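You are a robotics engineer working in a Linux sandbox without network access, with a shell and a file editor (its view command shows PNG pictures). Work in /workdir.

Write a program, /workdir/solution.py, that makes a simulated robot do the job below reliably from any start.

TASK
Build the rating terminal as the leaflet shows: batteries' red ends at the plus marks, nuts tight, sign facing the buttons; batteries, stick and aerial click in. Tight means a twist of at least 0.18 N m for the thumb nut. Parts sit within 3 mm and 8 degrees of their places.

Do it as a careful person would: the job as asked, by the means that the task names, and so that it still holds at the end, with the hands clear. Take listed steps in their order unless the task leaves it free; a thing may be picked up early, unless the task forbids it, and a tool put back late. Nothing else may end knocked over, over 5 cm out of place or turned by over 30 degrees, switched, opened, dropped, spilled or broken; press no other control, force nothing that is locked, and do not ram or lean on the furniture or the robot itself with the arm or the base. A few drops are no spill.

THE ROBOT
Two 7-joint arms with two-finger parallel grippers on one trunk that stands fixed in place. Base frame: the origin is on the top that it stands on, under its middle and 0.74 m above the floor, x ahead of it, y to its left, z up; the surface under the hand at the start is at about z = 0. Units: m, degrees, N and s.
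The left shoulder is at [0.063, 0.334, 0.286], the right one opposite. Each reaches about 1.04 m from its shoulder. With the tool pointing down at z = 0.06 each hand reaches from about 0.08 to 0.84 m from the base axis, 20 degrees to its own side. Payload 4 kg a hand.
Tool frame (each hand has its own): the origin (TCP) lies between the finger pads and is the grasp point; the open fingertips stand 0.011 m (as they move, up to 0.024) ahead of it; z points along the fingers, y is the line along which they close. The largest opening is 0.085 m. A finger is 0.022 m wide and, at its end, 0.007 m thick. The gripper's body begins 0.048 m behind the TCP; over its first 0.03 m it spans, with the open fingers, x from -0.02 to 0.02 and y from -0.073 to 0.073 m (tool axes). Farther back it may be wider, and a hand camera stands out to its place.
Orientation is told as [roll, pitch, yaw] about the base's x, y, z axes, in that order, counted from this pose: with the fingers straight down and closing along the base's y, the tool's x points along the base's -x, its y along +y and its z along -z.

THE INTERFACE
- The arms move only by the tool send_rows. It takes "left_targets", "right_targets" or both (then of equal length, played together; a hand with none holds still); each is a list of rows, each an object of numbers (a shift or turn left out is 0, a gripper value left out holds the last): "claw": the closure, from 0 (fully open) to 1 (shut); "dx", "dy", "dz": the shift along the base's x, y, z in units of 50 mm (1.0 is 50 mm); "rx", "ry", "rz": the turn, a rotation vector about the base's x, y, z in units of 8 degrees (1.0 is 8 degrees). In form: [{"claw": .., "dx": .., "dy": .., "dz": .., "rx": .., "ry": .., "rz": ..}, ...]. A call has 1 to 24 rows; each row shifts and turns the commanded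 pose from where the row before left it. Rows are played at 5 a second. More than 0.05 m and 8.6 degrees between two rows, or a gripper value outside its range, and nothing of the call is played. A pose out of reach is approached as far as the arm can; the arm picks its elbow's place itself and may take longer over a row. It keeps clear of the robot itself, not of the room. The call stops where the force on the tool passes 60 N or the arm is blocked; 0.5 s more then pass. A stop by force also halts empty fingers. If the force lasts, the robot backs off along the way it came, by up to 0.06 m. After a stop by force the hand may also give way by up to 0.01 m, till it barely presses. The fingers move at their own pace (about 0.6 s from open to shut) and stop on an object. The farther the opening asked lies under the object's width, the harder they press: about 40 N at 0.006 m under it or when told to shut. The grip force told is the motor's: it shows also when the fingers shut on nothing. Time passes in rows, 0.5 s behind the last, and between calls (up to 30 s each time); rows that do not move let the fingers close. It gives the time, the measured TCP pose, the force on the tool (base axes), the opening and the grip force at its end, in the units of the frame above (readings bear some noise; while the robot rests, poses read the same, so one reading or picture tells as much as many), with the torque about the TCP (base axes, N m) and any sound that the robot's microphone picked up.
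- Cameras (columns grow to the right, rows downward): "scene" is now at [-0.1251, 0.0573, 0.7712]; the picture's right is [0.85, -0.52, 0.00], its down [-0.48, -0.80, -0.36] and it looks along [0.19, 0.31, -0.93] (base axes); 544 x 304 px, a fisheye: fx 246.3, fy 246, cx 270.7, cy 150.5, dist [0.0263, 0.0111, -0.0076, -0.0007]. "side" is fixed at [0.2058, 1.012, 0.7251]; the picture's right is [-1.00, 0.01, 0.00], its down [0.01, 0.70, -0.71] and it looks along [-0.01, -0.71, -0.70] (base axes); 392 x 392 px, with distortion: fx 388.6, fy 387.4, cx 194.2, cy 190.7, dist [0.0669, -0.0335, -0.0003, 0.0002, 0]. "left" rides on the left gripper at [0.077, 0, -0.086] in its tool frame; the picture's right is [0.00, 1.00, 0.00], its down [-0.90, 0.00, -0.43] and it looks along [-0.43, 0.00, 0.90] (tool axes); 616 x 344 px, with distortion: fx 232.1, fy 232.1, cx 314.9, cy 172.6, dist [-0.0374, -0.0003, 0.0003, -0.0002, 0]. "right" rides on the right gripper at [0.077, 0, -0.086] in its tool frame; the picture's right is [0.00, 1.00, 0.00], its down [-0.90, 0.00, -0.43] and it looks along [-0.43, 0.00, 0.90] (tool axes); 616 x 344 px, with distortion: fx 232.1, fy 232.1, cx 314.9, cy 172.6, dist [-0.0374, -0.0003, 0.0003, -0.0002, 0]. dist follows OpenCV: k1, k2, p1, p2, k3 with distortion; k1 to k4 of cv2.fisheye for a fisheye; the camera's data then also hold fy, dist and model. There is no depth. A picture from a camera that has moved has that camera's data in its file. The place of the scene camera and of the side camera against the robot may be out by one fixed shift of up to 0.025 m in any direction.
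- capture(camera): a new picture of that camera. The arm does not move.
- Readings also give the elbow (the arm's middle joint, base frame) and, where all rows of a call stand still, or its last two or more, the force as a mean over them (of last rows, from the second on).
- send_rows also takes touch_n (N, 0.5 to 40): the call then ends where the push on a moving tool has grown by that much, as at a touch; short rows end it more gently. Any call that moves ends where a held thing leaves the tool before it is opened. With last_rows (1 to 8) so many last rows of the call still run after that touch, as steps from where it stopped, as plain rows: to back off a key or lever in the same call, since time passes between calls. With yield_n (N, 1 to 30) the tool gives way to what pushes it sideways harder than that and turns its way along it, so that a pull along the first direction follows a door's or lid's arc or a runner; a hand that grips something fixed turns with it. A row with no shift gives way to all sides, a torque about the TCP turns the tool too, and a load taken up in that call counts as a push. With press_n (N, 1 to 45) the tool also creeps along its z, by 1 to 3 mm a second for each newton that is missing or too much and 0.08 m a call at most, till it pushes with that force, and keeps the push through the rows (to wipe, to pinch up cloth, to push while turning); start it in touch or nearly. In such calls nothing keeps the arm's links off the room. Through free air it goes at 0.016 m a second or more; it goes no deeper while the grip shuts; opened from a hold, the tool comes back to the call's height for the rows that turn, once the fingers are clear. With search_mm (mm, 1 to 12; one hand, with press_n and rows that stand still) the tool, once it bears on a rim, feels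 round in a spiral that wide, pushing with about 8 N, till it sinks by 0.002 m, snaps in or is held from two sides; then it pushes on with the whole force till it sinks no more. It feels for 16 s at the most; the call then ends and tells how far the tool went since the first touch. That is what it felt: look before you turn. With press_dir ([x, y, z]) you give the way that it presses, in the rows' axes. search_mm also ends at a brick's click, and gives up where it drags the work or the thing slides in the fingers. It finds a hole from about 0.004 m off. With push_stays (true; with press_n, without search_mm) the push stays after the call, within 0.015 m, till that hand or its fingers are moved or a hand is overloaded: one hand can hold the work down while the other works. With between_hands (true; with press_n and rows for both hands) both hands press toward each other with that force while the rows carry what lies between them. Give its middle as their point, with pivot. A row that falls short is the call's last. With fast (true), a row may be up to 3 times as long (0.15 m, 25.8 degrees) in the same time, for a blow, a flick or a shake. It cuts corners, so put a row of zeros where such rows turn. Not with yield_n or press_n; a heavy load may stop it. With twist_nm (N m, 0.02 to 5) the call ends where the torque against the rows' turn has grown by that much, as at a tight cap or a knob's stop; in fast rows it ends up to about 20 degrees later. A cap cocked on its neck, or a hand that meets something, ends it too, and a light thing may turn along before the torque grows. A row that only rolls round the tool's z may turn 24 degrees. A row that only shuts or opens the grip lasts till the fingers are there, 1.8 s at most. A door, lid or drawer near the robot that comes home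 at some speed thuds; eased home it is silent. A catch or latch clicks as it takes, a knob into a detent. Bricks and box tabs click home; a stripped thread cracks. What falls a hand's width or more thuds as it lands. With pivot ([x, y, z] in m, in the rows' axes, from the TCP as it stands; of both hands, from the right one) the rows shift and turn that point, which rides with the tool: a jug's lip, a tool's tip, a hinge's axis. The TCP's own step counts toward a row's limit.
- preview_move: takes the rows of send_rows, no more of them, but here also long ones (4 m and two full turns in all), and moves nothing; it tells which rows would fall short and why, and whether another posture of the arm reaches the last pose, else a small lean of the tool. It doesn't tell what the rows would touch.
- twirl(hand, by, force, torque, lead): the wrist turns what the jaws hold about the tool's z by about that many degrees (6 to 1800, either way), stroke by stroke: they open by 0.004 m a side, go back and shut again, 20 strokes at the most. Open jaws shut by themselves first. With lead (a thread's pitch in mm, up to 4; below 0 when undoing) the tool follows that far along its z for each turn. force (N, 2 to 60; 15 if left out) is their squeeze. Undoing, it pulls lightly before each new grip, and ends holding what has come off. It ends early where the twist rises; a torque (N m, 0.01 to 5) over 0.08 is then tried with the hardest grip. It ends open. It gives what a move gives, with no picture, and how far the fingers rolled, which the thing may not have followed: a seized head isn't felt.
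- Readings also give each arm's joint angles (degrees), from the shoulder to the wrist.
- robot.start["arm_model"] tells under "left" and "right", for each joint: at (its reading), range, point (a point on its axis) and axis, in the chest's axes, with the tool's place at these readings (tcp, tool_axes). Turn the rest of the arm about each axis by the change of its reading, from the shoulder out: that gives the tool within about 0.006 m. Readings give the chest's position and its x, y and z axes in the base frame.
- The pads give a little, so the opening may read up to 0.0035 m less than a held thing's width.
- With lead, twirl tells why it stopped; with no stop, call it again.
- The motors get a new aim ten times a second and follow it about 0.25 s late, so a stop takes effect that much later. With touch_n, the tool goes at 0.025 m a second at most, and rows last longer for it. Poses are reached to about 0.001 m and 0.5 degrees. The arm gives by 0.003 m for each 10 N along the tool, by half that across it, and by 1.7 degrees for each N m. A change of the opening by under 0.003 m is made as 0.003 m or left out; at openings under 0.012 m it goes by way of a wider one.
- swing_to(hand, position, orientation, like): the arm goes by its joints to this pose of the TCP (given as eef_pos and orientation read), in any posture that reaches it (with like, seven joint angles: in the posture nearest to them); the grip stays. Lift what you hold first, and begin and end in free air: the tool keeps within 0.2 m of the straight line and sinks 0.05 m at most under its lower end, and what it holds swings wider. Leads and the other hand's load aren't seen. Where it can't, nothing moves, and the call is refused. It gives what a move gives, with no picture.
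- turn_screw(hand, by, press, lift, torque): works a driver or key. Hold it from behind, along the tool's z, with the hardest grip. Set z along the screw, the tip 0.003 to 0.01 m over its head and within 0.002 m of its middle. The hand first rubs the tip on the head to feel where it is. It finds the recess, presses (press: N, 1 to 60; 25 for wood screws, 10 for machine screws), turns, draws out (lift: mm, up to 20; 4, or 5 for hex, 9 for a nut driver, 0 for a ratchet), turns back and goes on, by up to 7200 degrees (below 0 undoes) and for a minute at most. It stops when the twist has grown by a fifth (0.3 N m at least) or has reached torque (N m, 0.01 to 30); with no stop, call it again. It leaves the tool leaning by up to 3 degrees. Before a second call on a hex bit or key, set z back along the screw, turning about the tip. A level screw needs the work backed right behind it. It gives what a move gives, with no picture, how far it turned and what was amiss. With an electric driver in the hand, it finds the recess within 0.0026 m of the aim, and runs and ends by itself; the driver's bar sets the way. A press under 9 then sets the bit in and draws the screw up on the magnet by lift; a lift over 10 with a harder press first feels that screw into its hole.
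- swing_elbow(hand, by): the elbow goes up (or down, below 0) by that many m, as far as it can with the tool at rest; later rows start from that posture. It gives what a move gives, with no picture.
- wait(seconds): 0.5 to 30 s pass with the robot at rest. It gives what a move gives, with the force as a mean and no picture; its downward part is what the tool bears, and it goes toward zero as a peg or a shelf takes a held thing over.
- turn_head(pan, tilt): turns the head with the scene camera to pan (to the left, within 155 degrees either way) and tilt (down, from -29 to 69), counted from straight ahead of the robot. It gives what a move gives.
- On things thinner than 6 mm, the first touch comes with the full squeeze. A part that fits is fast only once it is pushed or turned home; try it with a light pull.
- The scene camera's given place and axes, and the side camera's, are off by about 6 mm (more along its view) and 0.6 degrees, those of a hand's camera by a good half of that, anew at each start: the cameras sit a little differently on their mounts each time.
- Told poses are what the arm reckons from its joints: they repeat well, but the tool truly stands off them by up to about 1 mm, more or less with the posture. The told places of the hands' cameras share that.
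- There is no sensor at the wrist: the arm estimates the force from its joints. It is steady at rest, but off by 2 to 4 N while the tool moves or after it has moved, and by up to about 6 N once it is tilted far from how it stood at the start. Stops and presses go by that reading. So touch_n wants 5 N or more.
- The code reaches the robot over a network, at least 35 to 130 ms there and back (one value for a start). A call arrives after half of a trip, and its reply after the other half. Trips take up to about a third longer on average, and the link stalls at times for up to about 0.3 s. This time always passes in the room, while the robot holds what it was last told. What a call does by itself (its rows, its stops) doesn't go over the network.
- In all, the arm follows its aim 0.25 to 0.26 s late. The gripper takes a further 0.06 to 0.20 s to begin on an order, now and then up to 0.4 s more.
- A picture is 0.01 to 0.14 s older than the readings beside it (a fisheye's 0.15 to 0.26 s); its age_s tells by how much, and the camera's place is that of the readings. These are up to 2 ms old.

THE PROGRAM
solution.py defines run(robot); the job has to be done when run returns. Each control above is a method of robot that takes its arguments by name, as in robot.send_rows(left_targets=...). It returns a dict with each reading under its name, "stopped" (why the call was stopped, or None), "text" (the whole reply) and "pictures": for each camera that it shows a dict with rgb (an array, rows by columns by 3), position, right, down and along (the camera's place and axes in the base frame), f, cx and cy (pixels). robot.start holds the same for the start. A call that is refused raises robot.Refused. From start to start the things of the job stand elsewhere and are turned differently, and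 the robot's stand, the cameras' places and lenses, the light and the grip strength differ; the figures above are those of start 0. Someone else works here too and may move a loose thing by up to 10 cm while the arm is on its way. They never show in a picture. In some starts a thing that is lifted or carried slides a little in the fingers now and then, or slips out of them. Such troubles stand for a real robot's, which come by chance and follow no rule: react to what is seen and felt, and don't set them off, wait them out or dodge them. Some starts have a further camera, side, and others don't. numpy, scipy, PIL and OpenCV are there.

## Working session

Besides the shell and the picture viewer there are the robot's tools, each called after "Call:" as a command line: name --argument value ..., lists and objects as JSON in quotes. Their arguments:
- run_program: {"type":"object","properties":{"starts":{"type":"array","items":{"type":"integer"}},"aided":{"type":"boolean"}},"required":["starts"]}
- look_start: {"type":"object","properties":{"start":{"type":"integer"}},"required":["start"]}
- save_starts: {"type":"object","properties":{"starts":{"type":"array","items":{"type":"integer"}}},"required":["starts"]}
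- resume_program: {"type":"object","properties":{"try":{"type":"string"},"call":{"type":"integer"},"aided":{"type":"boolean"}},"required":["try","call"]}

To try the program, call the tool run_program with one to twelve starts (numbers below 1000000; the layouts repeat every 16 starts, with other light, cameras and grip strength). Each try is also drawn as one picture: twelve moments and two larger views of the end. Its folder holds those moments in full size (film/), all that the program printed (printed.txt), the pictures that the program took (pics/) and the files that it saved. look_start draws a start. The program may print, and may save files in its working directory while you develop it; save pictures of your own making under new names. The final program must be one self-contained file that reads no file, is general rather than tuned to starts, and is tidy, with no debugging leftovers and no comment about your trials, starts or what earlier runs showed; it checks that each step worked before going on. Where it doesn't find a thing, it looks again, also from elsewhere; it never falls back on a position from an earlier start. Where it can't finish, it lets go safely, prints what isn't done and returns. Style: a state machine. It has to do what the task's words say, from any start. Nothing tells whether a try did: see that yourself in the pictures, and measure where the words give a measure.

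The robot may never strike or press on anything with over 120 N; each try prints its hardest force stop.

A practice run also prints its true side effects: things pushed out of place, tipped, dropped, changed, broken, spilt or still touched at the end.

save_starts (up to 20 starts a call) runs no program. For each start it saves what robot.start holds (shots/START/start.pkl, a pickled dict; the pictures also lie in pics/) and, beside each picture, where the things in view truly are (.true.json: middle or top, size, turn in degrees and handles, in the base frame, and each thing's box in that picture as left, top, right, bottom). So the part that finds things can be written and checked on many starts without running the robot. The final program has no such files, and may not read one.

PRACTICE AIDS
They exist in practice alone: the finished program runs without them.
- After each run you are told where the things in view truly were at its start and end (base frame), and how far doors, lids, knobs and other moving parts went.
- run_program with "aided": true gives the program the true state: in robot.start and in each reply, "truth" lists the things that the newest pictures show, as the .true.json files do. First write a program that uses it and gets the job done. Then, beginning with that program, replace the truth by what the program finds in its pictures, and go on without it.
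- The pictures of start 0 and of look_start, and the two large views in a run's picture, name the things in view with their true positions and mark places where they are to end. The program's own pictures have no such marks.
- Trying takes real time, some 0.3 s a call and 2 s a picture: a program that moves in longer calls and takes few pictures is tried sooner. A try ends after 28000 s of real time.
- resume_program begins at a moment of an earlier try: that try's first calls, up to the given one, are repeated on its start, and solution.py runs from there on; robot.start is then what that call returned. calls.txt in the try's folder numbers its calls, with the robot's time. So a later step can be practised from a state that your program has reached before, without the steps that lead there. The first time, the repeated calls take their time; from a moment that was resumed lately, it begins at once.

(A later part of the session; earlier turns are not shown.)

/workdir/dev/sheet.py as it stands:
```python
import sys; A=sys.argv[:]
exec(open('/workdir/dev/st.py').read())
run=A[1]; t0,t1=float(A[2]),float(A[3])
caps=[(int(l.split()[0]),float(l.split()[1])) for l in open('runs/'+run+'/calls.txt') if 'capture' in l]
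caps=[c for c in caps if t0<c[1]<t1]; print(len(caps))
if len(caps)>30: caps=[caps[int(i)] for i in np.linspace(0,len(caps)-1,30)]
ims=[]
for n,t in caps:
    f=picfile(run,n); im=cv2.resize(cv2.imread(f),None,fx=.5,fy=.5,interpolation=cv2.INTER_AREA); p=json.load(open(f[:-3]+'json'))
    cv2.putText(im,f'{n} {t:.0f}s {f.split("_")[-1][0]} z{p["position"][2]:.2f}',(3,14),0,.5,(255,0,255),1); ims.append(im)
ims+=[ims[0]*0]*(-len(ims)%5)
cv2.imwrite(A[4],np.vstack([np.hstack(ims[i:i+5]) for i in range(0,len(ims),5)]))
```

```bash
cd /workdir; ls runs/057_start150; awk '{print $4}' runs/057_start150/calls.txt | sort | uniq -c; grep twirl runs/057_start150/calls.txt | tr '\n' ';'; python dev/sheet.py 057_start150 790 1980 /tmp/t.png
```

```text
calls.txt
film
film.png
pics
printed.txt
solution.py
    244 capture
    245 preview_move
    601 send_rows
    127 swing_to
      3 twirl
      7 wait
596 836.5 s twirl;597 898.3 s twirl;598 953.5 s twirl;118
```

View /tmp/t.png

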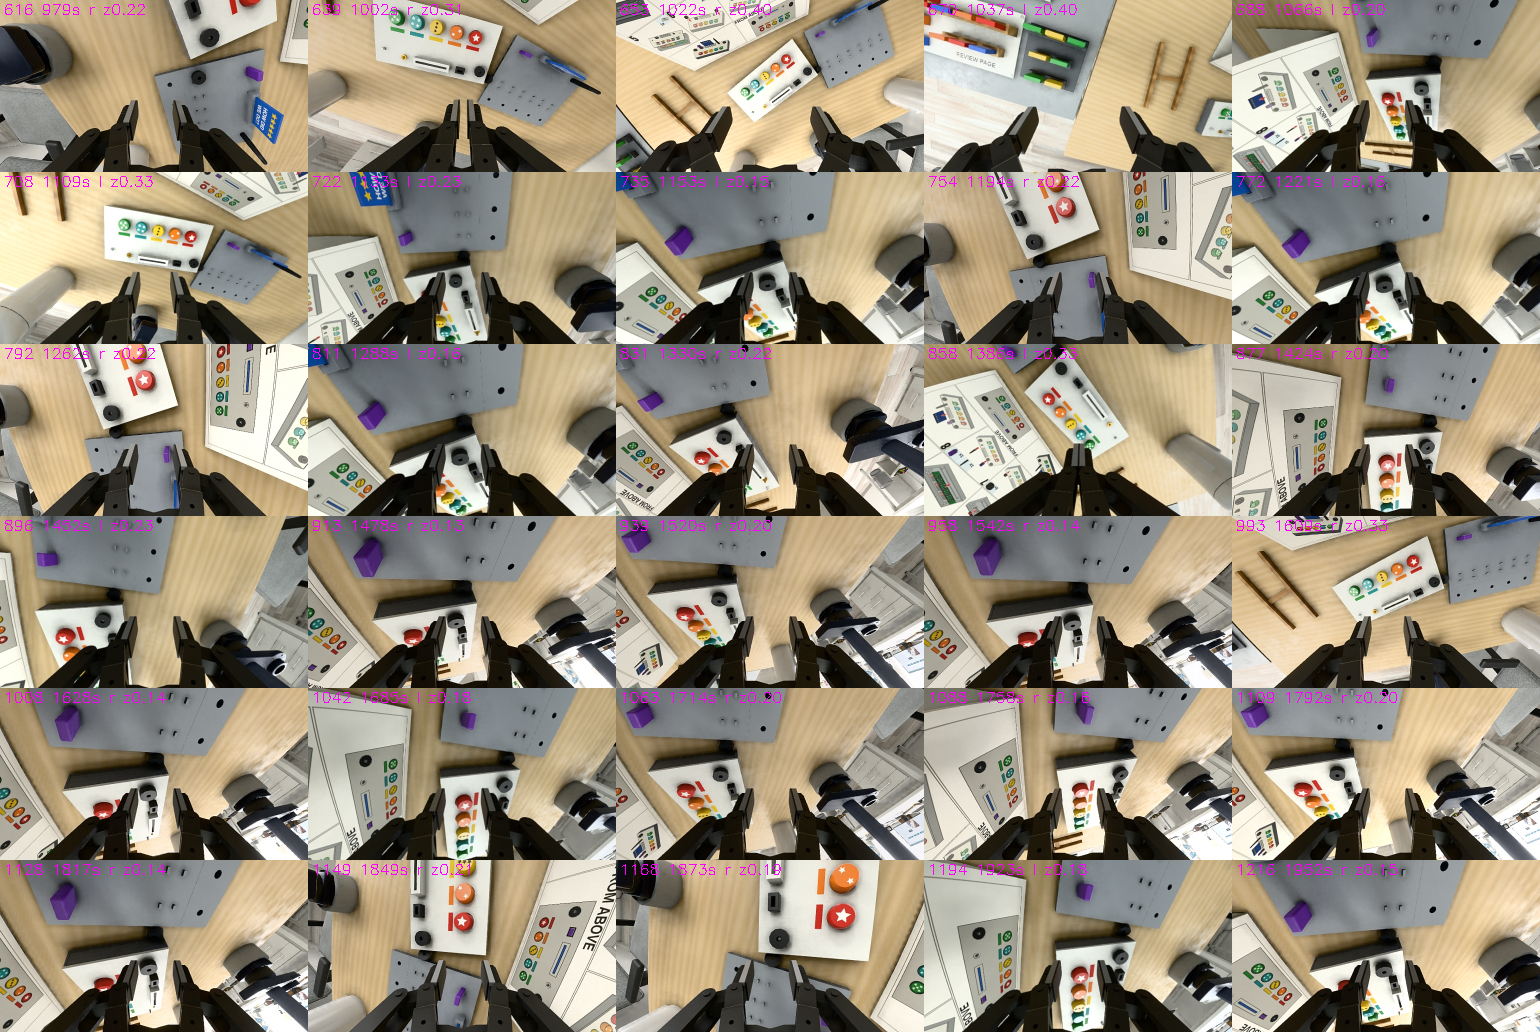

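```bash
cd /workdir; wc -l src/*.py; cmp solution.py /tmp/final2.py && echo same; cat src/40_job.py
```

```text
    16 src/00_head.py
   337 src/10_geometry.py
   127 src/15_models.py
   297 src/20_vision.py
   386 src/25_finding.py
   358 src/30_arm.py
   273 src/35_parts.py
   751 src/40_job.py
  2545 total
same


# --------------------------------------------------------------------------- the job

FAR_END = 0.69  # a wall may stand this far ahead of the robot
PATIENCE = 20  # setbacks allowed for one part
DETOUR = 7.0  # what putting a part down on the way costs, in the measure of a grasp's cost
ASKEW = slack((1.2, 0.4, 2), (1, 2, 2))  # how far a part may sit from where the fingers took it
SETTLED = slack((2, 2, 2), (2, 2, 3))
SIGN_LEANS = (0, -1.8, 1.8, -3.6, 3.6)  # how it may stand in its slot
THREAD_TURNS, THREAD_PITCH, TIGHT = 6, 1.0, 0.18  # turns, mm a turn, N m


class Job:
    """The state machine: each state is a method that does one step and gives the next state."""

    def __init__(self, robot):
        self.robot = robot
        readings = dict(robot.start)
        self.left, self.right = self.arms = [Arm(robot, readings, side) for side in ("left", "right")]
        self.left.other, self.right.other = self.right, self.left
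        self.case, self.tray = Thing("case", CASE_FINDER), Thing("tray", TRAY_FINDER)
        self.parts = parts_list(self.case)
        self.board, self.plate = (thing for thing in self.parts if isinstance(thing.finder, Flat))
        self.sign = self.parts[-1]
        self.things = [self.tray, self.case] + self.parts
        self.table = np.ones(GRID.shape[:2], bool)
        self.right_end = min(-0.39, self.right.pose[1, 3] - 0.085, self.right.read("elbow")[1] - 0.06)
        self.set_parking()
        self.leaflet, self.rest = None, []
        self.views, self.arm, self.failed = [], self.right, None
        self.part = self.move = self.goal = self.held = None
        self.misfits = 0

    # ---- what is where

    @property
    def furniture(self):
        walls = [(WALL, shift(0, self.right_end, 0)), (WALL, level(FAR_END, 0, 0, 90))]
        return [(TRUNK, np.eye(4))] + walls + ([] if self.leaflet is None else [(LEAFLET, self.leaflet)])

    def bodies(self, *without):
        return self.furniture + [(thing.shape, thing.pose) for thing in self.things if thing.pose is not None and thing not in without]

    def seat(self, thing):
        return self.case.pose @ thing.seat

    def set_case(self, pose):
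        self.case.pose = level(*pose[:2, 3], 0, yaw_of(pose))
        for thing in self.parts:
            if thing.fitted:
                thing.pose = self.seat(thing)

    def see_table(self):
        """Moves the wall on the right back as far as the latest views show the table."""
        right_end, left_end = table_ends(Evidence(self.views, self.furniture[:1]))
        self.right_end = min(self.right_end, right_end)
        self.set_parking()
        self.table = (GRID[..., 1] > self.right_end + 0.01) & (GRID[..., 1] < left_end - 0.01) & (GRID[..., 0] > 0)

    def near_seat(self, thing):
        return length(thing.centre - carry(self.seat(thing), thing.shape.middle)) < 0.03

    def on_seat(self, thing):
        """Whether a part that is not yet fitted stands in or on its seat."""
        offset = thing.centre - carry(self.seat(thing), thing.shape.middle)
        return length(offset[:2]) < 4 * MM and offset[2] < thing.kind.depth + 2 * MM

    def unfastened(self):
        """The small parts that only rest in their seats and have not been inspected since they were fitted."""
        return [thing for thing in self.parts if thing.fitted and isinstance(thing.finder, Small)
                and not (thing.inspected or thing.kind.clicks or thing.kind.screws)]

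    def accept(self, thing):
        thing.fitted, thing.inspected, thing.pose, self.failed = True, False, self.seat(thing), None
        return self.choose

    def look(self):
        view = self.arm.look()
        view.side, view.in_the_way = self.arm.side, self.arm.other.bodies
        return view

    def evidence(self, thing):
        """What the latest views show of a thing."""
        perches = thing.kind.perches if thing is self.part and thing.tries % 4 < 3 else ()  # now and then without: they may mislead
        return Evidence(self.views, self.bodies(thing), [moved(self.seat(thing), height * EZ) for height in perches])

    def search(self, thing, where):
        """Looks for a thing in the latest views: at its place in the tray, if it has one, and then anywhere."""
        if not self.views:
            return None
        evidence = self.evidence(thing)
        if thing.home is not None and self.tray.pose is not None:
            home = self.tray.pose @ thing.home
            pose, merit = thing.finder.confirm(evidence.around(carry(home, thing.shape.middle)), [(home, 1)])
            if merit > 0.35:
                return pose
        return thing.finder.find(evidence, where)

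    def find_large(self, *things):
        """Looks for the things afresh, one after the other."""
        for thing in things:
            thing.pose = None
        for thing in things:
            thing.pose = self.search(thing, self.table)

    def relocate(self, thing):
        """Finds a loose part again in the latest views, where it was or near there."""
        thing.last_seen = thing.centre
        thing.pose = thing.finder.near(self.evidence(thing), thing.pose)
        if thing.pose is None:
            thing.pose = self.search(thing, self.table & (lengths(GRID[..., :2] - thing.last_seen[:2]) < 0.14 + thing.shape.reach))

    def refind(self):
        self.relocate(self.part)
        if self.part.pose is None:
            raise Setback(f"the {self.part.name} is no longer where it was")

    def spare_room(self, pose):
        """How much room a hand has to spare for turning the present nut, with the case at this pose."""
        stud = shift(*(pose @ self.part.seat)[:2, 3], 0)
        spans = np.array([arm.postures([pointing(stud[:3, 3] + z * EZ, 0) for z in (0.068, 0.068 + HOVER)])[0] for arm in self.arms])
        reach = np.minimum(spans - 0.245, 0.722 - spans).min(1).max()
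        return reach if reach < 0 else clearance([stud], TURNING_HAND, self.furniture, reach)

    def holding(self):
        width = self.move.hold.width
        return width - 2.4 * MM < self.arm.width < width + 7 * MM

    def check_hold(self):
        if not self.holding():
            raise Setback(f"the {self.part.name} is not in the hand")

    def see_held(self, view, leeway, close=False):
        """Measures how the part sits in the fingers. Close over its seat, whose edges mislead, it only follows small shifts."""
        self.check_hold()
        pinch = view.tool @ shift(0, 0, fingertip(self.arm.width) - 6 * MM)
        shape = HELD_STICK if self.part.shape is STICK else self.part.shape
        others, expected = self.bodies(self.part), view.tool @ self.held
        if close:
            pose, quality = fit([view], shape, expected, others, leeway / 2, (3, 3, 2, 2, 1.5), pinch)
        else:
            pose, quality = trace_held(view, shape, expected, others, leeway, pinch)
        if quality > 0.45:
            self.held = inverse(view.tool) @ pose

    def in_place(self, thing):
        """Whether the latest views show a part at its seat. The face plate hides the case, so it is given more leeway."""
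        seat, leeway, others = self.seat(thing), 6 * MM, self.bodies(thing)
        if thing is not self.plate:
            seat, leeway = self.see_case(self.views, thing.guide, self.bodies(thing.guide)) @ thing.seat, 2.8 * MM
        starts = [seat @ turn(EX, lean) for lean in (SIGN_LEANS if thing is self.sign else [0])]
        pose, quality = max((refit(self.views, thing.shape, start, others, SETTLED) for start in starts), key=lambda found: found[1])
        if isinstance(thing.finder, Small):
            painted = max(Evidence([view], others).cover(thing.shape, pose)[0] for view in self.views)
            quality = quality + 0.1 + 0.25 * painted if painted > 0 else 0
        if thing is self.sign and sign_print(Evidence(self.views, others), pose) < 1.2:
            return False
        meant = carry(seat, thing.shape.corners)
        misses = (carry(pose, thing.shape.corners) - meant)[meant[:, 2] < meant[:, 2].min() + 0.025]
        near = lengths(misses[:, :2]).max() < leeway and np.abs(misses[:, 2]).max() < 2.8 * MM and apart(pose, seat)[1] < 7
        return near and quality > 0.58

    def checked(self, thing):
        """Whether the latest views, or else closer ones, show a part at its seat."""
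        if self.views and self.in_place(thing):
            return True
        self.look_closely(thing)
        return bool(self.views) and self.in_place(thing)

    def see_case(self, views, guide, others):
        """Measures where the case is, by the guide; gives its pose as these views have it."""
        shape = CLOSE_CASE if guide is self.case else guide.shape
        pose, quality = refit(views, shape, guide.pose, others, slack((3, 3, 0.5), (0.2, 0.2, 1.5)))
        if quality < (0.4 if apart(pose, guide.pose)[0] < 6 * MM else 0.72):
            raise Astray("the case is not where it was")
        pose = pose if guide is self.case else pose @ inverse(guide.seat)
        self.set_case(pose)
        return pose

    # ---- moving about

    def set_parking(self):
        self.left.parking = pointing((0.24, 0.66, 0.33), 240)
        self.right.parking = pointing((0.46, max(-0.36, self.right_end + 0.26), 0.33), 190)

    def park(self, arm):
        self.arm = arm
        if apart(arm.aim, arm.parking)[0] > 0.02:
            self.go(arm.parking)

    def use(self, arm):
        """Makes an arm the one at work, and takes the other out of its way."""
        self.park(arm.other)
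        self.arm = arm

    def go(self, goal, onward=()):
        """Takes the hand to the goal with what it holds."""
        load, carried = np.zeros((0, 4)), []
        if self.held is not None:
            load, carried = self.part.shape.balls(12 * MM), [self.part]
            load[:, :3] = carry(self.held, load[:, :3])
        arm, bodies = self.arm, self.bodies(*carried) + self.arm.other.bodies
        try:
            arm.travel(goal, bodies, load, onward)
        except NoWay:
            if np.abs(arm.read("joint angles"))[[2, 4]].max() < 60:
                raise
            arm.untangle(arm.parking)
            arm.travel(goal, bodies, load, onward)

    def go_to_any(self, poses):
        """Takes the hand to the first of the poses that it reaches with ease; tells whether there was one."""
        strains, balls = self.arm.strain(poses), hand_balls(round(self.arm.width, 3))
        easiest = (poses[k] for k in np.argsort(strains.round(1), kind="stable") if strains[k] < np.inf)
        for pose in itertools.islice((pose for pose in easiest if clearance([pose], balls, self.bodies(), 0.02) >= 0.02), 4):
            with contextlib.suppress(NoWay):
                self.go(pose)
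                return True
        return False

    def view_from(self, point, far, bearing):
        """A picture of a point, with the hand about that far from it and turned by about bearing from the arm's line."""
        away = unit((point - self.arm.shoulder) * (1, 1, 0))
        yaw = bearing_of(away) + 180 + bearing
        poses = [moved(pointing(point, yaw + turned, pitch) @ shift(0.02, 0, -far - more), out * away)
                 for turned in (0, 30, -30) for more in (0, 0.04) for pitch in (0, -15, 15) for out in (0, -0.05, 0.05, -0.1, 0.1)]
        return [self.look()] if self.go_to_any(poses) else []

    def view_face(self, point, normal):
        """A picture of an upright face from above and in front of it."""
        poses = [pointing(point + out * normal + up * EZ, bearing_of(-normal) + turned, pitch) @ shift(*-NOMINAL_MOUNT[:3, 3])
                 for out, up in ((0.11, 0.19), (0.14, 0.25), (0.08, 0.19)) for pitch in (0, 15) for turned in (60, -60, 90, -90)]
        return [self.look()] if self.go_to_any(poses) else []

    def use_handiest(self, point):
        """Puts to work the arm that is most at ease at a point."""
        poses = [pointing(point, yaw) for yaw in range(0, 360, 45)]
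        self.use(min(self.arms, key=lambda arm: min(arm.strain(poses).min(), 9) + 0.5 * (arm is not self.arm)))

    def look_over(self, point, far):
        """Two pictures of a point from different sides."""
        if self.held is None:
            self.use_handiest(point + far * EZ)
        twist = np.random.uniform(-30, 30)
        self.views = [view for bearing in (-45, 45) for view in self.view_from(point, far, bearing + twist)]
        for view in self.views:
            view.in_the_way = view.in_the_way + ([] if self.held is None else [(self.part.shape, view.tool @ self.held)])

    def look_closely(self, thing):
        """Two close pictures of a part; of the sign, unless it lies, one of each face."""
        if thing is not self.sign or abs(thing.pose[2, 1]) > 0.7:
            return self.look_over(thing.centre, 0.13)
        self.views = []
        for normal in (side * unit(thing.pose[:3, 1] * (1, 1, 0)) for side in SIDES):
            self.use_handiest(thing.centre + 0.08 * normal + 0.1 * EZ)
            self.views += self.view_face(thing.centre, normal)

    def look_everywhere(self, stray):
        """Pictures of the whole table from both hands; the places they are taken from stray by up to that much."""
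        self.views = []
        for arm, places in ((self.right, [(0.33, 0.06), (0.2, -0.02), (0.33, -0.12), (0.38, -0.34)]),
                            (self.left, [(0.33, 0.66), (0.33, 0.45), (0.33, 0.24), (0.18, 0.16)])):
            self.use(arm)
            arm.grip(FULL_OPENING)
            for place in places:
                if arm is self.right and self.part is None:
                    self.see_table()
                x, y = np.array(place) + np.random.uniform(-stray, stray, 2)
                spot, yaw = (x, max(y, self.right_end + 0.26), 0.3), 180 + np.random.uniform(-stray, stray) * 700
                if self.go_to_any([pointing(spot, yaw, pitch) for pitch in (12, 0, 25)][:3 if stray else 1]):
                    self.views.append(self.look())

    def placing(self, height):
        """The tool's pose that has the held part that high above its goal."""
        return moved(self.goal @ self.move.place.spin @ inverse(self.held), height * EZ)

    def short(self):
        """How far the held part stands above its goal."""
        return self.arm.pose[2, 3] - self.placing(0)[2, 3]

    def resting_places(self, rests):
        return resting_places(self.part.shape, rests, self.arms, self.bodies(self.part) + self.rest, self.table, self.part.centre)

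    def plan(self):
        """The part's next move: to its seat, or to a place from where that is easier, at once or by tipping it over."""
        thing = self.part
        bodies, whim = self.bodies(thing), thing.whim
        kind, arms, source = thing.kind, self.arms, None
        if self.held is None:
< truncated lines 302-453 >
...arches % 2 == 0 or thing.tries % 5 == 4:
            self.look_everywhere(0.05)
            tray = self.search(self.tray, self.table)
            self.tray.pose = self.tray.pose if tray is None else tray
        elif thing.searches == 1:
            self.look_over(thing.last_seen * (1, 1, 0), 0.22)
        else:
            self.look_over((thing.last_seen + np.random.uniform(-0.06, 0.06, 3)) * (1, 1, 0), 0.14)
        thing.pose = self.search(thing, self.table)
        if thing.pose is None and self.views and isinstance(thing.finder, Small):
            traces = list(thing.finder.spots(Evidence(self.views, self.bodies()), self.table))
            if traces:
                self.look_over(traces[(thing.searches - 1) // 2 % len(traces)], 0.12)
                thing.pose = self.search(thing, self.table)
        if thing.pose is None:
            raise Setback(f"the {thing.name} was not found")
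        thing.searches = 0
        return self.approach

    def approach(self):
        """Looks at the part from beside and from above its grasp, until the grasp holds good."""
        thing = self.part
        if thing is self.sign and thing.tries:
            self.look_closely(thing)
            self.refind()
        self.move = self.plan()
        for _ in range(3):
            grasp, centre = self.move.pick, thing.centre
            self.use(self.move.arm)
            self.arm.grip(max(grasp.opening, 0.04))
            asides = [backed(grasp.tool, 0.1) @ shift(x, side * y, 0) for x, y in ((0, 0.08), (-0.03, 0.05)) for side in SIDES]
            self.views = [self.look() for poses in ([asides[::2], asides[1::2]] if thing.tries else [asides]) if self.go_to_any(poses)]
            self.go(backed(grasp.tool, HOVER))
            self.views.append(self.look())
            if self.near_seat(thing) and thing is not self.plate:
                self.see_case(self.views, thing.guide, self.bodies(thing.guide))
            self.refind()
            for other in self.parts if thing.tries else ():
                if not (other is thing or other.fitted or other.pose is None) and length(other.centre - centre) < 0.1:
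                    self.relocate(other)
            self.move = self.plan()
            if length(thing.centre - centre) < 0.02 and self.move.arm is self.arm:
                break
        if self.on_seat(thing) and angle(thing.pose[:3, 2], self.seat(thing)[:3, 2]) < 12:
            if thing.kind.clicks and not isinstance(self.failed, Stuck):
                return self.push_home
            if not (thing.kind.clicks or thing.kind.screws) and self.checked(thing):
                return self.accept(thing)
        return self.pick

    def pick(self):
        thing, grasp = self.part, self.move.pick
        self.use(self.move.arm)
        arm = self.arm
        arm.grip(grasp.opening)
        self.reach_for(grasp.tool, thing.name)
        if lies_flat(thing.shape, thing.pose):
            arm.skim(self.move.hold.width + 4 * MM)
        if thing.kind.screws and self.on_seat(thing):
            self.unscrew()
        arm.grip(0)
        if arm.width > self.move.hold.width + 1.6 * MM:
            arm.grip(arm.width + 6 * MM)
            raise Setback(f"the fingers did not take the {thing.name} squarely")
        self.held = inverse(self.move.hold.tool)
        self.see_held(self.look(), slack((2.5, 0.4, 0.5), (1, 1, 2)))
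        if self.near_seat(thing) and arm.held_fast():
            self.let_go(grasp.opening)
            raise Setback(f"the {thing.name} sticks in its seat")
        arm.line(moved(arm.aim, 0.02 * EZ), 7 * MM)
        arm.line(moved(arm.aim, 0.03 * EZ))
        return self.bring

    def unscrew(self):
        for _ in range(5):
            self.arm.twirl(-900, THREAD_PITCH, 0.7)
            if self.holding():
                return
        raise Setback("the thumb nut does not come off")

    def bring(self):
        """Carries the part to just above its seat, or above a resting place."""
        view = self.look()
        self.see_held(view, ASKEW)
        self.part.pose = view.tool @ self.held
        self.move = self.plan()
        self.goal = self.move.goal
        self.go(self.placing(self.part.kind.depth + 0.025), [self.placing(0)])
        return self.align if np.allclose(self.goal, self.seat(self.part)) else self.set_down

    def set_down(self):
        self.part.tries += 1
        self.see_held(self.look(), ASKEW)
        self.arm.line(self.placing(0.03))
        if self.arm.feel(self.placing(-0.02), 2 * MM, 6):
            self.arm.press(5, 2)
        self.arm.grip(self.arm.width + 0.8 * MM)  # fingers that open at once would kick it over
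        self.let_go(self.move.place.opening)
        return self.choose

    def align(self):
        """Lines the part up with its seat, both seen in the same picture."""
        thing = self.part
        for height in (9 * MM, 3 * MM, 3 * MM):
            view = self.look()
            self.see_held(view, ASKEW, close=height < 5 * MM)
            if self.misfits >= 3:
                raise Setback(f"the {thing.name} sits badly in the hand")
            others = self.bodies(thing, thing.guide) + [(thing.shape, view.tool @ self.held)]
            self.goal = self.see_case([view], thing.guide, others) @ thing.seat
            pose = self.placing(thing.kind.depth + height)
            aside = length((pose - self.arm.aim)[:2, 3])
            self.arm.line(moved(pose, max(0, self.arm.aim[2, 3] - pose[2, 3]) * EZ))
            if self.arm.aim[2, 3] > pose[2, 3] + 0.1 * MM and self.arm.feel(pose, 4 * MM, 9):
                self.misfits += 1
                self.held = inverse(self.arm.pose) @ moved(self.arm.pose @ self.held, (thing.kind.depth - self.short()) * EZ)
                raise Setback(f"the {thing.name} hangs lower than it seemed")
            if height < 5 * MM and aside < MM:
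                break
        return self.insert

    def insert(self):
        """Lowers the part into its seat, feeling for the way in where it bears on the rim."""
        arm, thing, kind = self.arm, self.part, self.part.kind
        arm.clicked = False
        arm.feel(self.placing(-4 * MM), 1.5 * MM, 6)
        self.check_hold()
        if self.short() > kind.entered - 1.5 * MM:
            arm.press(7, 3)
        rim = self.short()
        if (rim > kind.entered or (kind.clicks and self.misfits)) and kind is not BATTERY_KIND:
            arm.press(10, 3, search_mm=6 if self.misfits % 2 else 3.5)
        if kind.clicks:
            arm.press_to_click()
        arm.ease()
        highest = np.clip(rim - 3 * MM, kind.entered, kind.entered + 3 * MM)
        click_due = kind.clicks and not self.move.hold.frail and self.misfits < 2
        if not arm.clicked and (click_due or not (2.5 if kind.screws else -5) * MM < self.short() < highest):
            self.misfits += 1
            if kind.screws:
                arm.play(between(arm.aim, moved(arm.aim @ turn(EZ, -45), 0.3 * MM * EZ)))  # in case it has caught the thread
            if not arm.held_fast():
                raise Setback(f"the {thing.name} did not go in")
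        return self.tighten if kind.screws else self.release

    def push_home(self):
        """Presses a part that stands in its seat the rest of the way, with the shut fingertips on its top."""
        thing, arm = self.part, self.arm
        seated = np.r_[thing.centre[:2], carry(self.seat(thing), thing.shape.corners)[:, 2].max() + fingertip(0)]
        if not self.go_to_any([pointing(seated + 0.04 * EZ, yaw) for yaw in range(0, 360, 30)]):
            raise NoWay(f"the top of the {thing.name} is out of reach")
        arm.grip(0)
        arm.clicked = False
        touched = arm.feel(moved(arm.aim, -0.044 * EZ), 2 * MM, 6)
        if touched:
            arm.press_to_click()
        down = touched and abs(arm.pose[2, 3] - seated[2]) < 1.5 * MM
        arm.line(moved(arm.aim, HOVER * EZ), 0.02)
        if not (arm.clicked or down):
            raise Stuck(f"the {thing.name} does not click in")
        return self.accept(thing)

    def tighten(self):
        """Runs the nut down its stud, and turns it on until it bears the twist."""
        arm, nut, width = self.arm, self.part, self.move.hold.width
        nut.pose, self.held = arm.pose @ self.held, None
        arm.grip(width + 9 * MM)
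        height = self.goal[2, 3] + (THREAD_TURNS * THREAD_PITCH - 3) * MM + fingertip(width)
        arm.line(pointing((*nut.centre[:2], height), heading(arm.pose)[0]))
        turns = 0
        for _ in range(7):
            rolled, stopped = arm.twirl(360 * np.clip(THREAD_TURNS + 0.3 - turns, 0.6, 2.5), THREAD_PITCH, 1.4 * TIGHT)
            turns += rolled / 360
            if stopped and turns < THREAD_TURNS - 2:
                break
            if stopped and any(arm.wrench(5) > 1.7 * TIGHT for _ in range(8)):
                self.accept(nut)
                arm.untangle(arm.parking)
                return self.choose
        raise Setback("the thumb nut did not get tight")

    def let_go(self, opening):
        self.part.pose, self.held = self.arm.pose @ self.held, None
        self.arm.grip(opening)
        self.arm.line(backed(self.arm.aim, HOVER), 0.02)

    def put_down(self):
        """Lowers what the hand holds straight down until something bears it, and lets go."""
        for _ in range(15):
            self.arm.feel(moved(self.arm.aim, -self.arm.aim[2, 3] * EZ), 3 * MM, 6)
            if self.arm.force[2] > -3:
                break
        self.let_go(self.arm.width + 8 * MM)

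    def release(self):
        """Lets go, and looks whether the part sits in its place."""
        thing = self.part
        self.let_go(self.move.place.opening)
        if thing.kind.clicks:
            return self.accept(thing) if self.arm.clicked else self.approach
        self.views = [self.look()]
        if not self.checked(thing):
            raise Setback(f"the {thing.name} is not in its place")
        return self.accept(thing)

    def inspect(self):
        """Looks from the front whether the parts that only rest in their seats are still there."""
        self.look_over(carry(self.case.pose, (0, -0.06, 0.03)), 0.17)
        for thing in self.unfastened():
            thing.inspected = True
            if not self.checked(thing):
                self.failed = Setback(f"the {thing.name} is not in its place")
                thing.tries += 1
                thing.lose()
        return self.choose

    # ---- the states: setbacks and the end

    def recover(self):
        """Gets the hand clear after a setback, and takes the work up again."""
        arm, thing = self.arm, self.part
        arm.ease()
        if self.held is not None:
            arm.take(self.robot.wait(seconds=1))
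            if not self.holding():
                thing.pose, thing.last_seen, self.held = None, arm.pose[:3, 3], None
                arm.grip(arm.width + 8 * MM)
        if arm.pose[2, 3] < 0.16:
            arm.play(between(arm.aim, backed(arm.aim, 0.04), 0.01))
        if self.held is not None and arm.force[2] < -9:  # the terminal hangs on the part
            self.put_down()
            return self.find_case
        if isinstance(self.failed, NoWay):
            with contextlib.suppress(self.robot.Refused):
                arm.untangle(arm.parking)
        if thing is None:
            return self.find_case if self.sign.fitted else self.survey
        if self.held is None and thing.pose is not None and isinstance(self.failed, (NoGrasp, NoWay)):
            return self.examine
        if isinstance(self.failed, Astray) or self.misfits == 2 or (self.held is None and thing.tries % 3 == 0):
            return self.find_case
        return self.choose if self.held is None else self.bring

    def examine(self):
        """Looks closely at how a part lies that there was no getting at, and whether a grasp can take it after all."""
        self.look_closely(self.part)
        self.refind()
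        with contextlib.suppress(NoGrasp):
            self.plan()
            return self.choose
        return self.draw_out

    def draw_out(self):
        """Draws a part that is hemmed in out into the open, with the shut fingertips pressed on its top."""
        thing = self.part
        self.left.barred, self.right.barred = [], []
        for arm, tool, step in ways_out(thing.shape, thing.pose, self.arms, self.bodies(thing), thing.tries):
            self.use(arm)
            self.go(backed(tool, HOVER), [tool, moved(tool, step)])
            arm.grip(0)
            if arm.feel(moved(tool, -8 * MM * EZ), 3 * MM, 6):
                arm.play(between(arm.aim, moved(arm.aim, step), 4 * MM), press_n=7, press_dir=[0, 0, -1])
            arm.line(backed(arm.aim, HOVER))
            break
        thing.lose()
        return self.find_case

    def find_case(self):
        """Looks whether the case is still where it was or has been shifted; by its face plate once that is on."""
        self.look_over(self.case.centre, 0.22)
        guide, before = self.plate if self.plate.fitted else self.case, self.case.pose
        loose = [(thing.shape, thing.pose) for thing in self.things
                 if thing.pose is not None and not thing.fitted and thing not in (self.case, self.part)]
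        best, now = 0.5, None
        for spot in [before, *guide.finder.spots(Evidence(self.views, self.furniture + loose), self.table)] if self.views else []:
            if best < 0.75:
                self.set_case(spot @ turn(EZ, 180 * (apart(spot, before)[1] > 90)))
                pose, quality = refit(self.views, guide.shape, guide.pose, self.bodies(guide), CASE_FINDER.leeway)
                if quality > best:
                    best, now = quality, pose
        self.set_case(before if now is None else now)
        if now is None and isinstance(self.failed, Astray):
            raise Astray("the case was not found")
        return self.choose if self.held is None else self.bring

    def finish(self):
        """Puts down what is still held, takes the hands clear and tells what is not done."""
        with contextlib.suppress(Setback, self.robot.Refused):
            if self.held is not None:
                self.put_down()
            for arm in (self.arm, self.arm.other):
                self.park(arm)
        undone = [thing.name for thing in self.parts if not thing.fitted]
        print(f"Not done: {', '.join(undone)} ({self.failed})." if undone else "The terminal is built.")

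    def step(self, state):
        """Runs a state. A failed check, a refused call or a measurement that has no solution leads to recovery."""
        try:
            return state()
        except (Setback, self.robot.Refused, ValueError) as setback:
            self.failed, thing = setback, self.part or self.case
            thing.tries += 1
            return self.recover if thing.tries <= PATIENCE else self.finish


def run(robot):
    job = Job(robot)
    state = job.rise
    while state is not None:
        state = job.step(state)
```

```bash
cd /workdir; sed -n 295,460p src/40_job.py
```

```text
        move = best_move(source, Grasps(kind, self.seat(thing), arms, bodies, whim, True)) if self.misfits < 3 else None
        limit = np.inf if move is None else move.cost - DETOUR
        places = list(self.resting_places(kind.rests)) if limit > 1 else []
        target = Grasps(thing.kind, self.seat(thing), self.arms, bodies, whim, True)
        tipped = (Grasps(thing.kind, pose, self.arms, bodies, whim) for pose in places if abs(pose[2, :3] @ thing.pose[2, :3]) < 0.7)
        goals = [(DETOUR + last.cost, stage) for stage in tipped if (last := best_move(stage, target, limit - DETOUR))]
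        goals = [(0, target)] + sorted(goals, key=lambda goal: goal[0])[:24]
        for pose in places:
            first = best_move(source, Grasps(kind, moved(pose, 0.01 * lies_flat(thing.shape, pose) * EZ), arms, bodies, whim), limit)
            if first is not None:
                stage, onward = Grasps(thing.kind, pose, self.arms, bodies, whim), 120 - angle(pose[:3, 2], thing.pose[:3, 2]) / 3
                for extra, goal in goals:
                    second = best_move(stage, goal, min(onward, limit - first.cost) - extra)
                    onward = extra + second.cost if second else onward
                if first.cost + onward < limit:
                    move, limit = first, first.cost + onward
        if move is None and self.held is not None:
            places = self.resting_places(all_ways(frame(thing.pose[:3, :3])))
            move = next(filter(None, (best_move(None, Grasps(kind, moved(pose, 0.01 * EZ), arms, bodies, whim)) for pose in places)), None)
        if move is None:
            raise NoGrasp(f"no grasp takes the {thing.name} further")
        return move

    def plan_drag(self):
        """The move of the face plate that takes the case to where the present nut can be turned."""
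        plate, whim = self.plate, self.part.whim
        others = self.bodies(self.case, *(thing for thing in self.parts if thing.fitted))
        source = Grasps(PLATE_KIND, plate.pose, self.arms, others, whim)
        for room in (0.02, 0.012):
            for goal in itertools.islice(drags(self.case.pose, others + self.rest, lambda pose: self.spare_room(pose) > room), 20):
                move = best_move(source, Grasps(PLATE_KIND, goal @ plate.seat, self.arms, others, whim), 8)
                if move is not None:
                    return move
        raise Setback("there is no room to turn the thumb nut")

    def reach_for(self, tool, name):
        """Takes the open fingers down around a thing from above."""
        self.go(backed(tool, HOVER), [tool])
        self.arm.line(backed(tool, 0.035))
        if self.arm.feel(tool, 5 * MM, 9) and apart(self.arm.pose, tool)[0] > 2 * MM:
            raise Setback(f"the fingers met something on the way to the {name}")

    # ---- the states: getting to know the table

    def rise(self):
        for arm in self.arms:
            x, _, z = arm.pose[:3, 3]
            arm.line(moved(arm.aim, (min(0, 0.42 - x), 0, 0.34 - z)), 0.045)
        return self.survey

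    def survey(self):
        """Finds the table's ends, the large things and the leaflet."""
        self.look_everywhere(0.05 * bool(self.case.tries))
        self.see_table()
        self.find_large(self.tray, self.case, self.board, self.plate)
        if self.leaflet is None:
            self.leaflet = find_leaflet(Evidence(self.views, self.bodies()), self.table)
        if self.case.pose is None:
            raise Setback("the case was not found")
        return self.calibrate

    def calibrate(self):
        """Finds how each camera sits on its hand, from views of the case all round."""
        for arm in self.arms:
            self.use(arm)
            views = []
            for bearing, opening in ((-120, 0.085), (-40, 0.03), (40, 0.06), (120, 0.015)):
                arm.grip(opening)
                views += self.view_from(self.case.pose[:3, 3], 0.14, bearing)
            if len(views) < 2:
                raise Setback("the case could not be viewed")
            arm.mount, pose, quality = calibrate(views, CASE, self.case.pose, self.furniture)
            if quality < 0.6:
                raise Setback(f"the {arm.side} camera's place was not found")
            if arm is self.left:
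                self.set_case(pose)
            arm.offset = arm.offset + self.case.pose[:3, 3] - pose[:3, 3]
            for view in self.views + views:
                if view.side == arm.side:
                    view.mount, view.offset = arm.mount, arm.offset
        self.read_marks(views)
        return self.find_parts

    def read_marks(self, views):
        """Turns each battery's seat so that its red end lies at the bay's plus mark."""
        spots = np.array([(x, y, 0) for x in range(-3, 4) for y in range(-3, 4)]) * MM
        for battery in self.parts[:len(BAYS)]:
            redness = 0
            for side, view in itertools.product(SIDES, views):
                pixels = view.project(carry(self.case.pose, spots + (battery.seat[0, 3] + side * MARK_X * MM, MARK_Y * MM, FLOOR * MM)))
                colours = view.sample(pixels[None])[0]
                redness += side * np.clip(colours[:, 0] - colours[:, 1], 0, None) @ view.inside(pixels, 1)
            battery.seat = frame(turn(EY, np.copysign(90, redness))[:3, :3], battery.seat[:3, 3])

    def find_parts(self):
        """Finds everything else in the survey's views, now that the cameras' places are known."""
        if self.leaflet is not None:
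            self.leaflet = trace_leaflet(self.views, self.leaflet, self.furniture[:1])
        self.find_large(self.tray, self.board, self.plate)
        for thing in (self.tray, self.board, self.plate):
            if thing.pose is None and self.case.tries < 3:
                raise Setback(f"the {thing.name} was not found")
        if self.board.pose is not None and self.plate.pose is not None:
            self.rest = [(PLATE_REST, self.board.pose @ turn(EZ, 180 * ((inverse(self.board.pose) @ self.plate.pose)[1, 3] < 0)))]
        for thing in sorted(self.parts, key=lambda thing: (thing.home is None, "button" not in thing.name)):
            if thing.pose is None:
                thing.pose = self.search(thing, self.table)
            if thing.pose is None and thing.home is not None and self.tray.pose is not None:
                thing.last_seen = carry(self.tray.pose @ thing.home, thing.shape.middle)
        return self.choose

    # ---- the states: one part after the other

    def choose(self):
        self.part = next((thing for thing in self.parts if not thing.fitted), None)
        self.misfits = 0
        if self.part is None:
            return self.inspect if self.unfastened() else self.finish
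        if self.part.tries > PATIENCE:
            return self.finish
        if self.part.kind.screws and self.spare_room(self.case.pose) < min(4 + 2 * self.part.tries, 10) * MM:
            return self.drag_case
        if self.part is self.plate and self.unfastened():
            return self.inspect
        return self.seek if self.part.pose is None else self.approach

    def drag_case(self):
        """Drags the case by the block on its face plate to where a hand can stand upright over the next stud."""
        plate, (arm, hold, grasp, _, goal, _) = self.plate, self.plan_drag()
        self.part.tries += 1
        self.use(arm)
        arm.grip(grasp.opening)
        self.go(backed(grasp.tool, HOVER), [grasp.tool, goal @ hold.tool])
        self.see_case([self.look()], plate, self.bodies(plate))
        self.reach_for(plate.pose @ hold.tool, plate.name)
        arm.grip(0)
        arm.play([pose @ hold.tool for pose in between(plate.pose, goal, 5 * MM, 2)], touch_n=25)
        self.set_case(arm.pose @ inverse(plate.seat @ hold.tool))
        arm.grip(grasp.opening)
        arm.line(backed(arm.aim, HOVER), 0.02)
        self.see_case([self.look()] + self.view_from(plate.centre, 0.14, 0), plate, self.bodies(plate))
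        return self.choose

    def seek(self):
        """Looks for a part that is missing: by turns around where it was and all over the table, then closely at any trace."""
        thing = self.part
        thing.searches += 1
        if thing.last_seen is None or thing.searches % 2 == 0 or thing.tries % 5 == 4:
            self.look_everywhere(0.05)
            tray = self.search(self.tray, self.table)
            self.tray.pose = self.tray.pose if tray is None else tray
        elif thing.searches == 1:
            self.look_over(thing.last_seen * (1, 1, 0), 0.22)
        else:
            self.look_over((thing.last_seen + np.random.uniform(-0.06, 0.06, 3)) * (1, 1, 0), 0.14)
        thing.pose = self.search(thing, self.table)
        if thing.pose is None and self.views and isinstance(thing.finder, Small):
            traces = list(thing.finder.spots(Evidence(self.views, self.bodies()), self.table))
            if traces:
                self.look_over(traces[(thing.searches - 1) // 2 % len(traces)], 0.12)
                thing.pose = self.search(thing, self.table)
        if thing.pose is None:
            raise Setback(f"the {thing.name} was not found")
        thing.searches = 0
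        return self.approach
```

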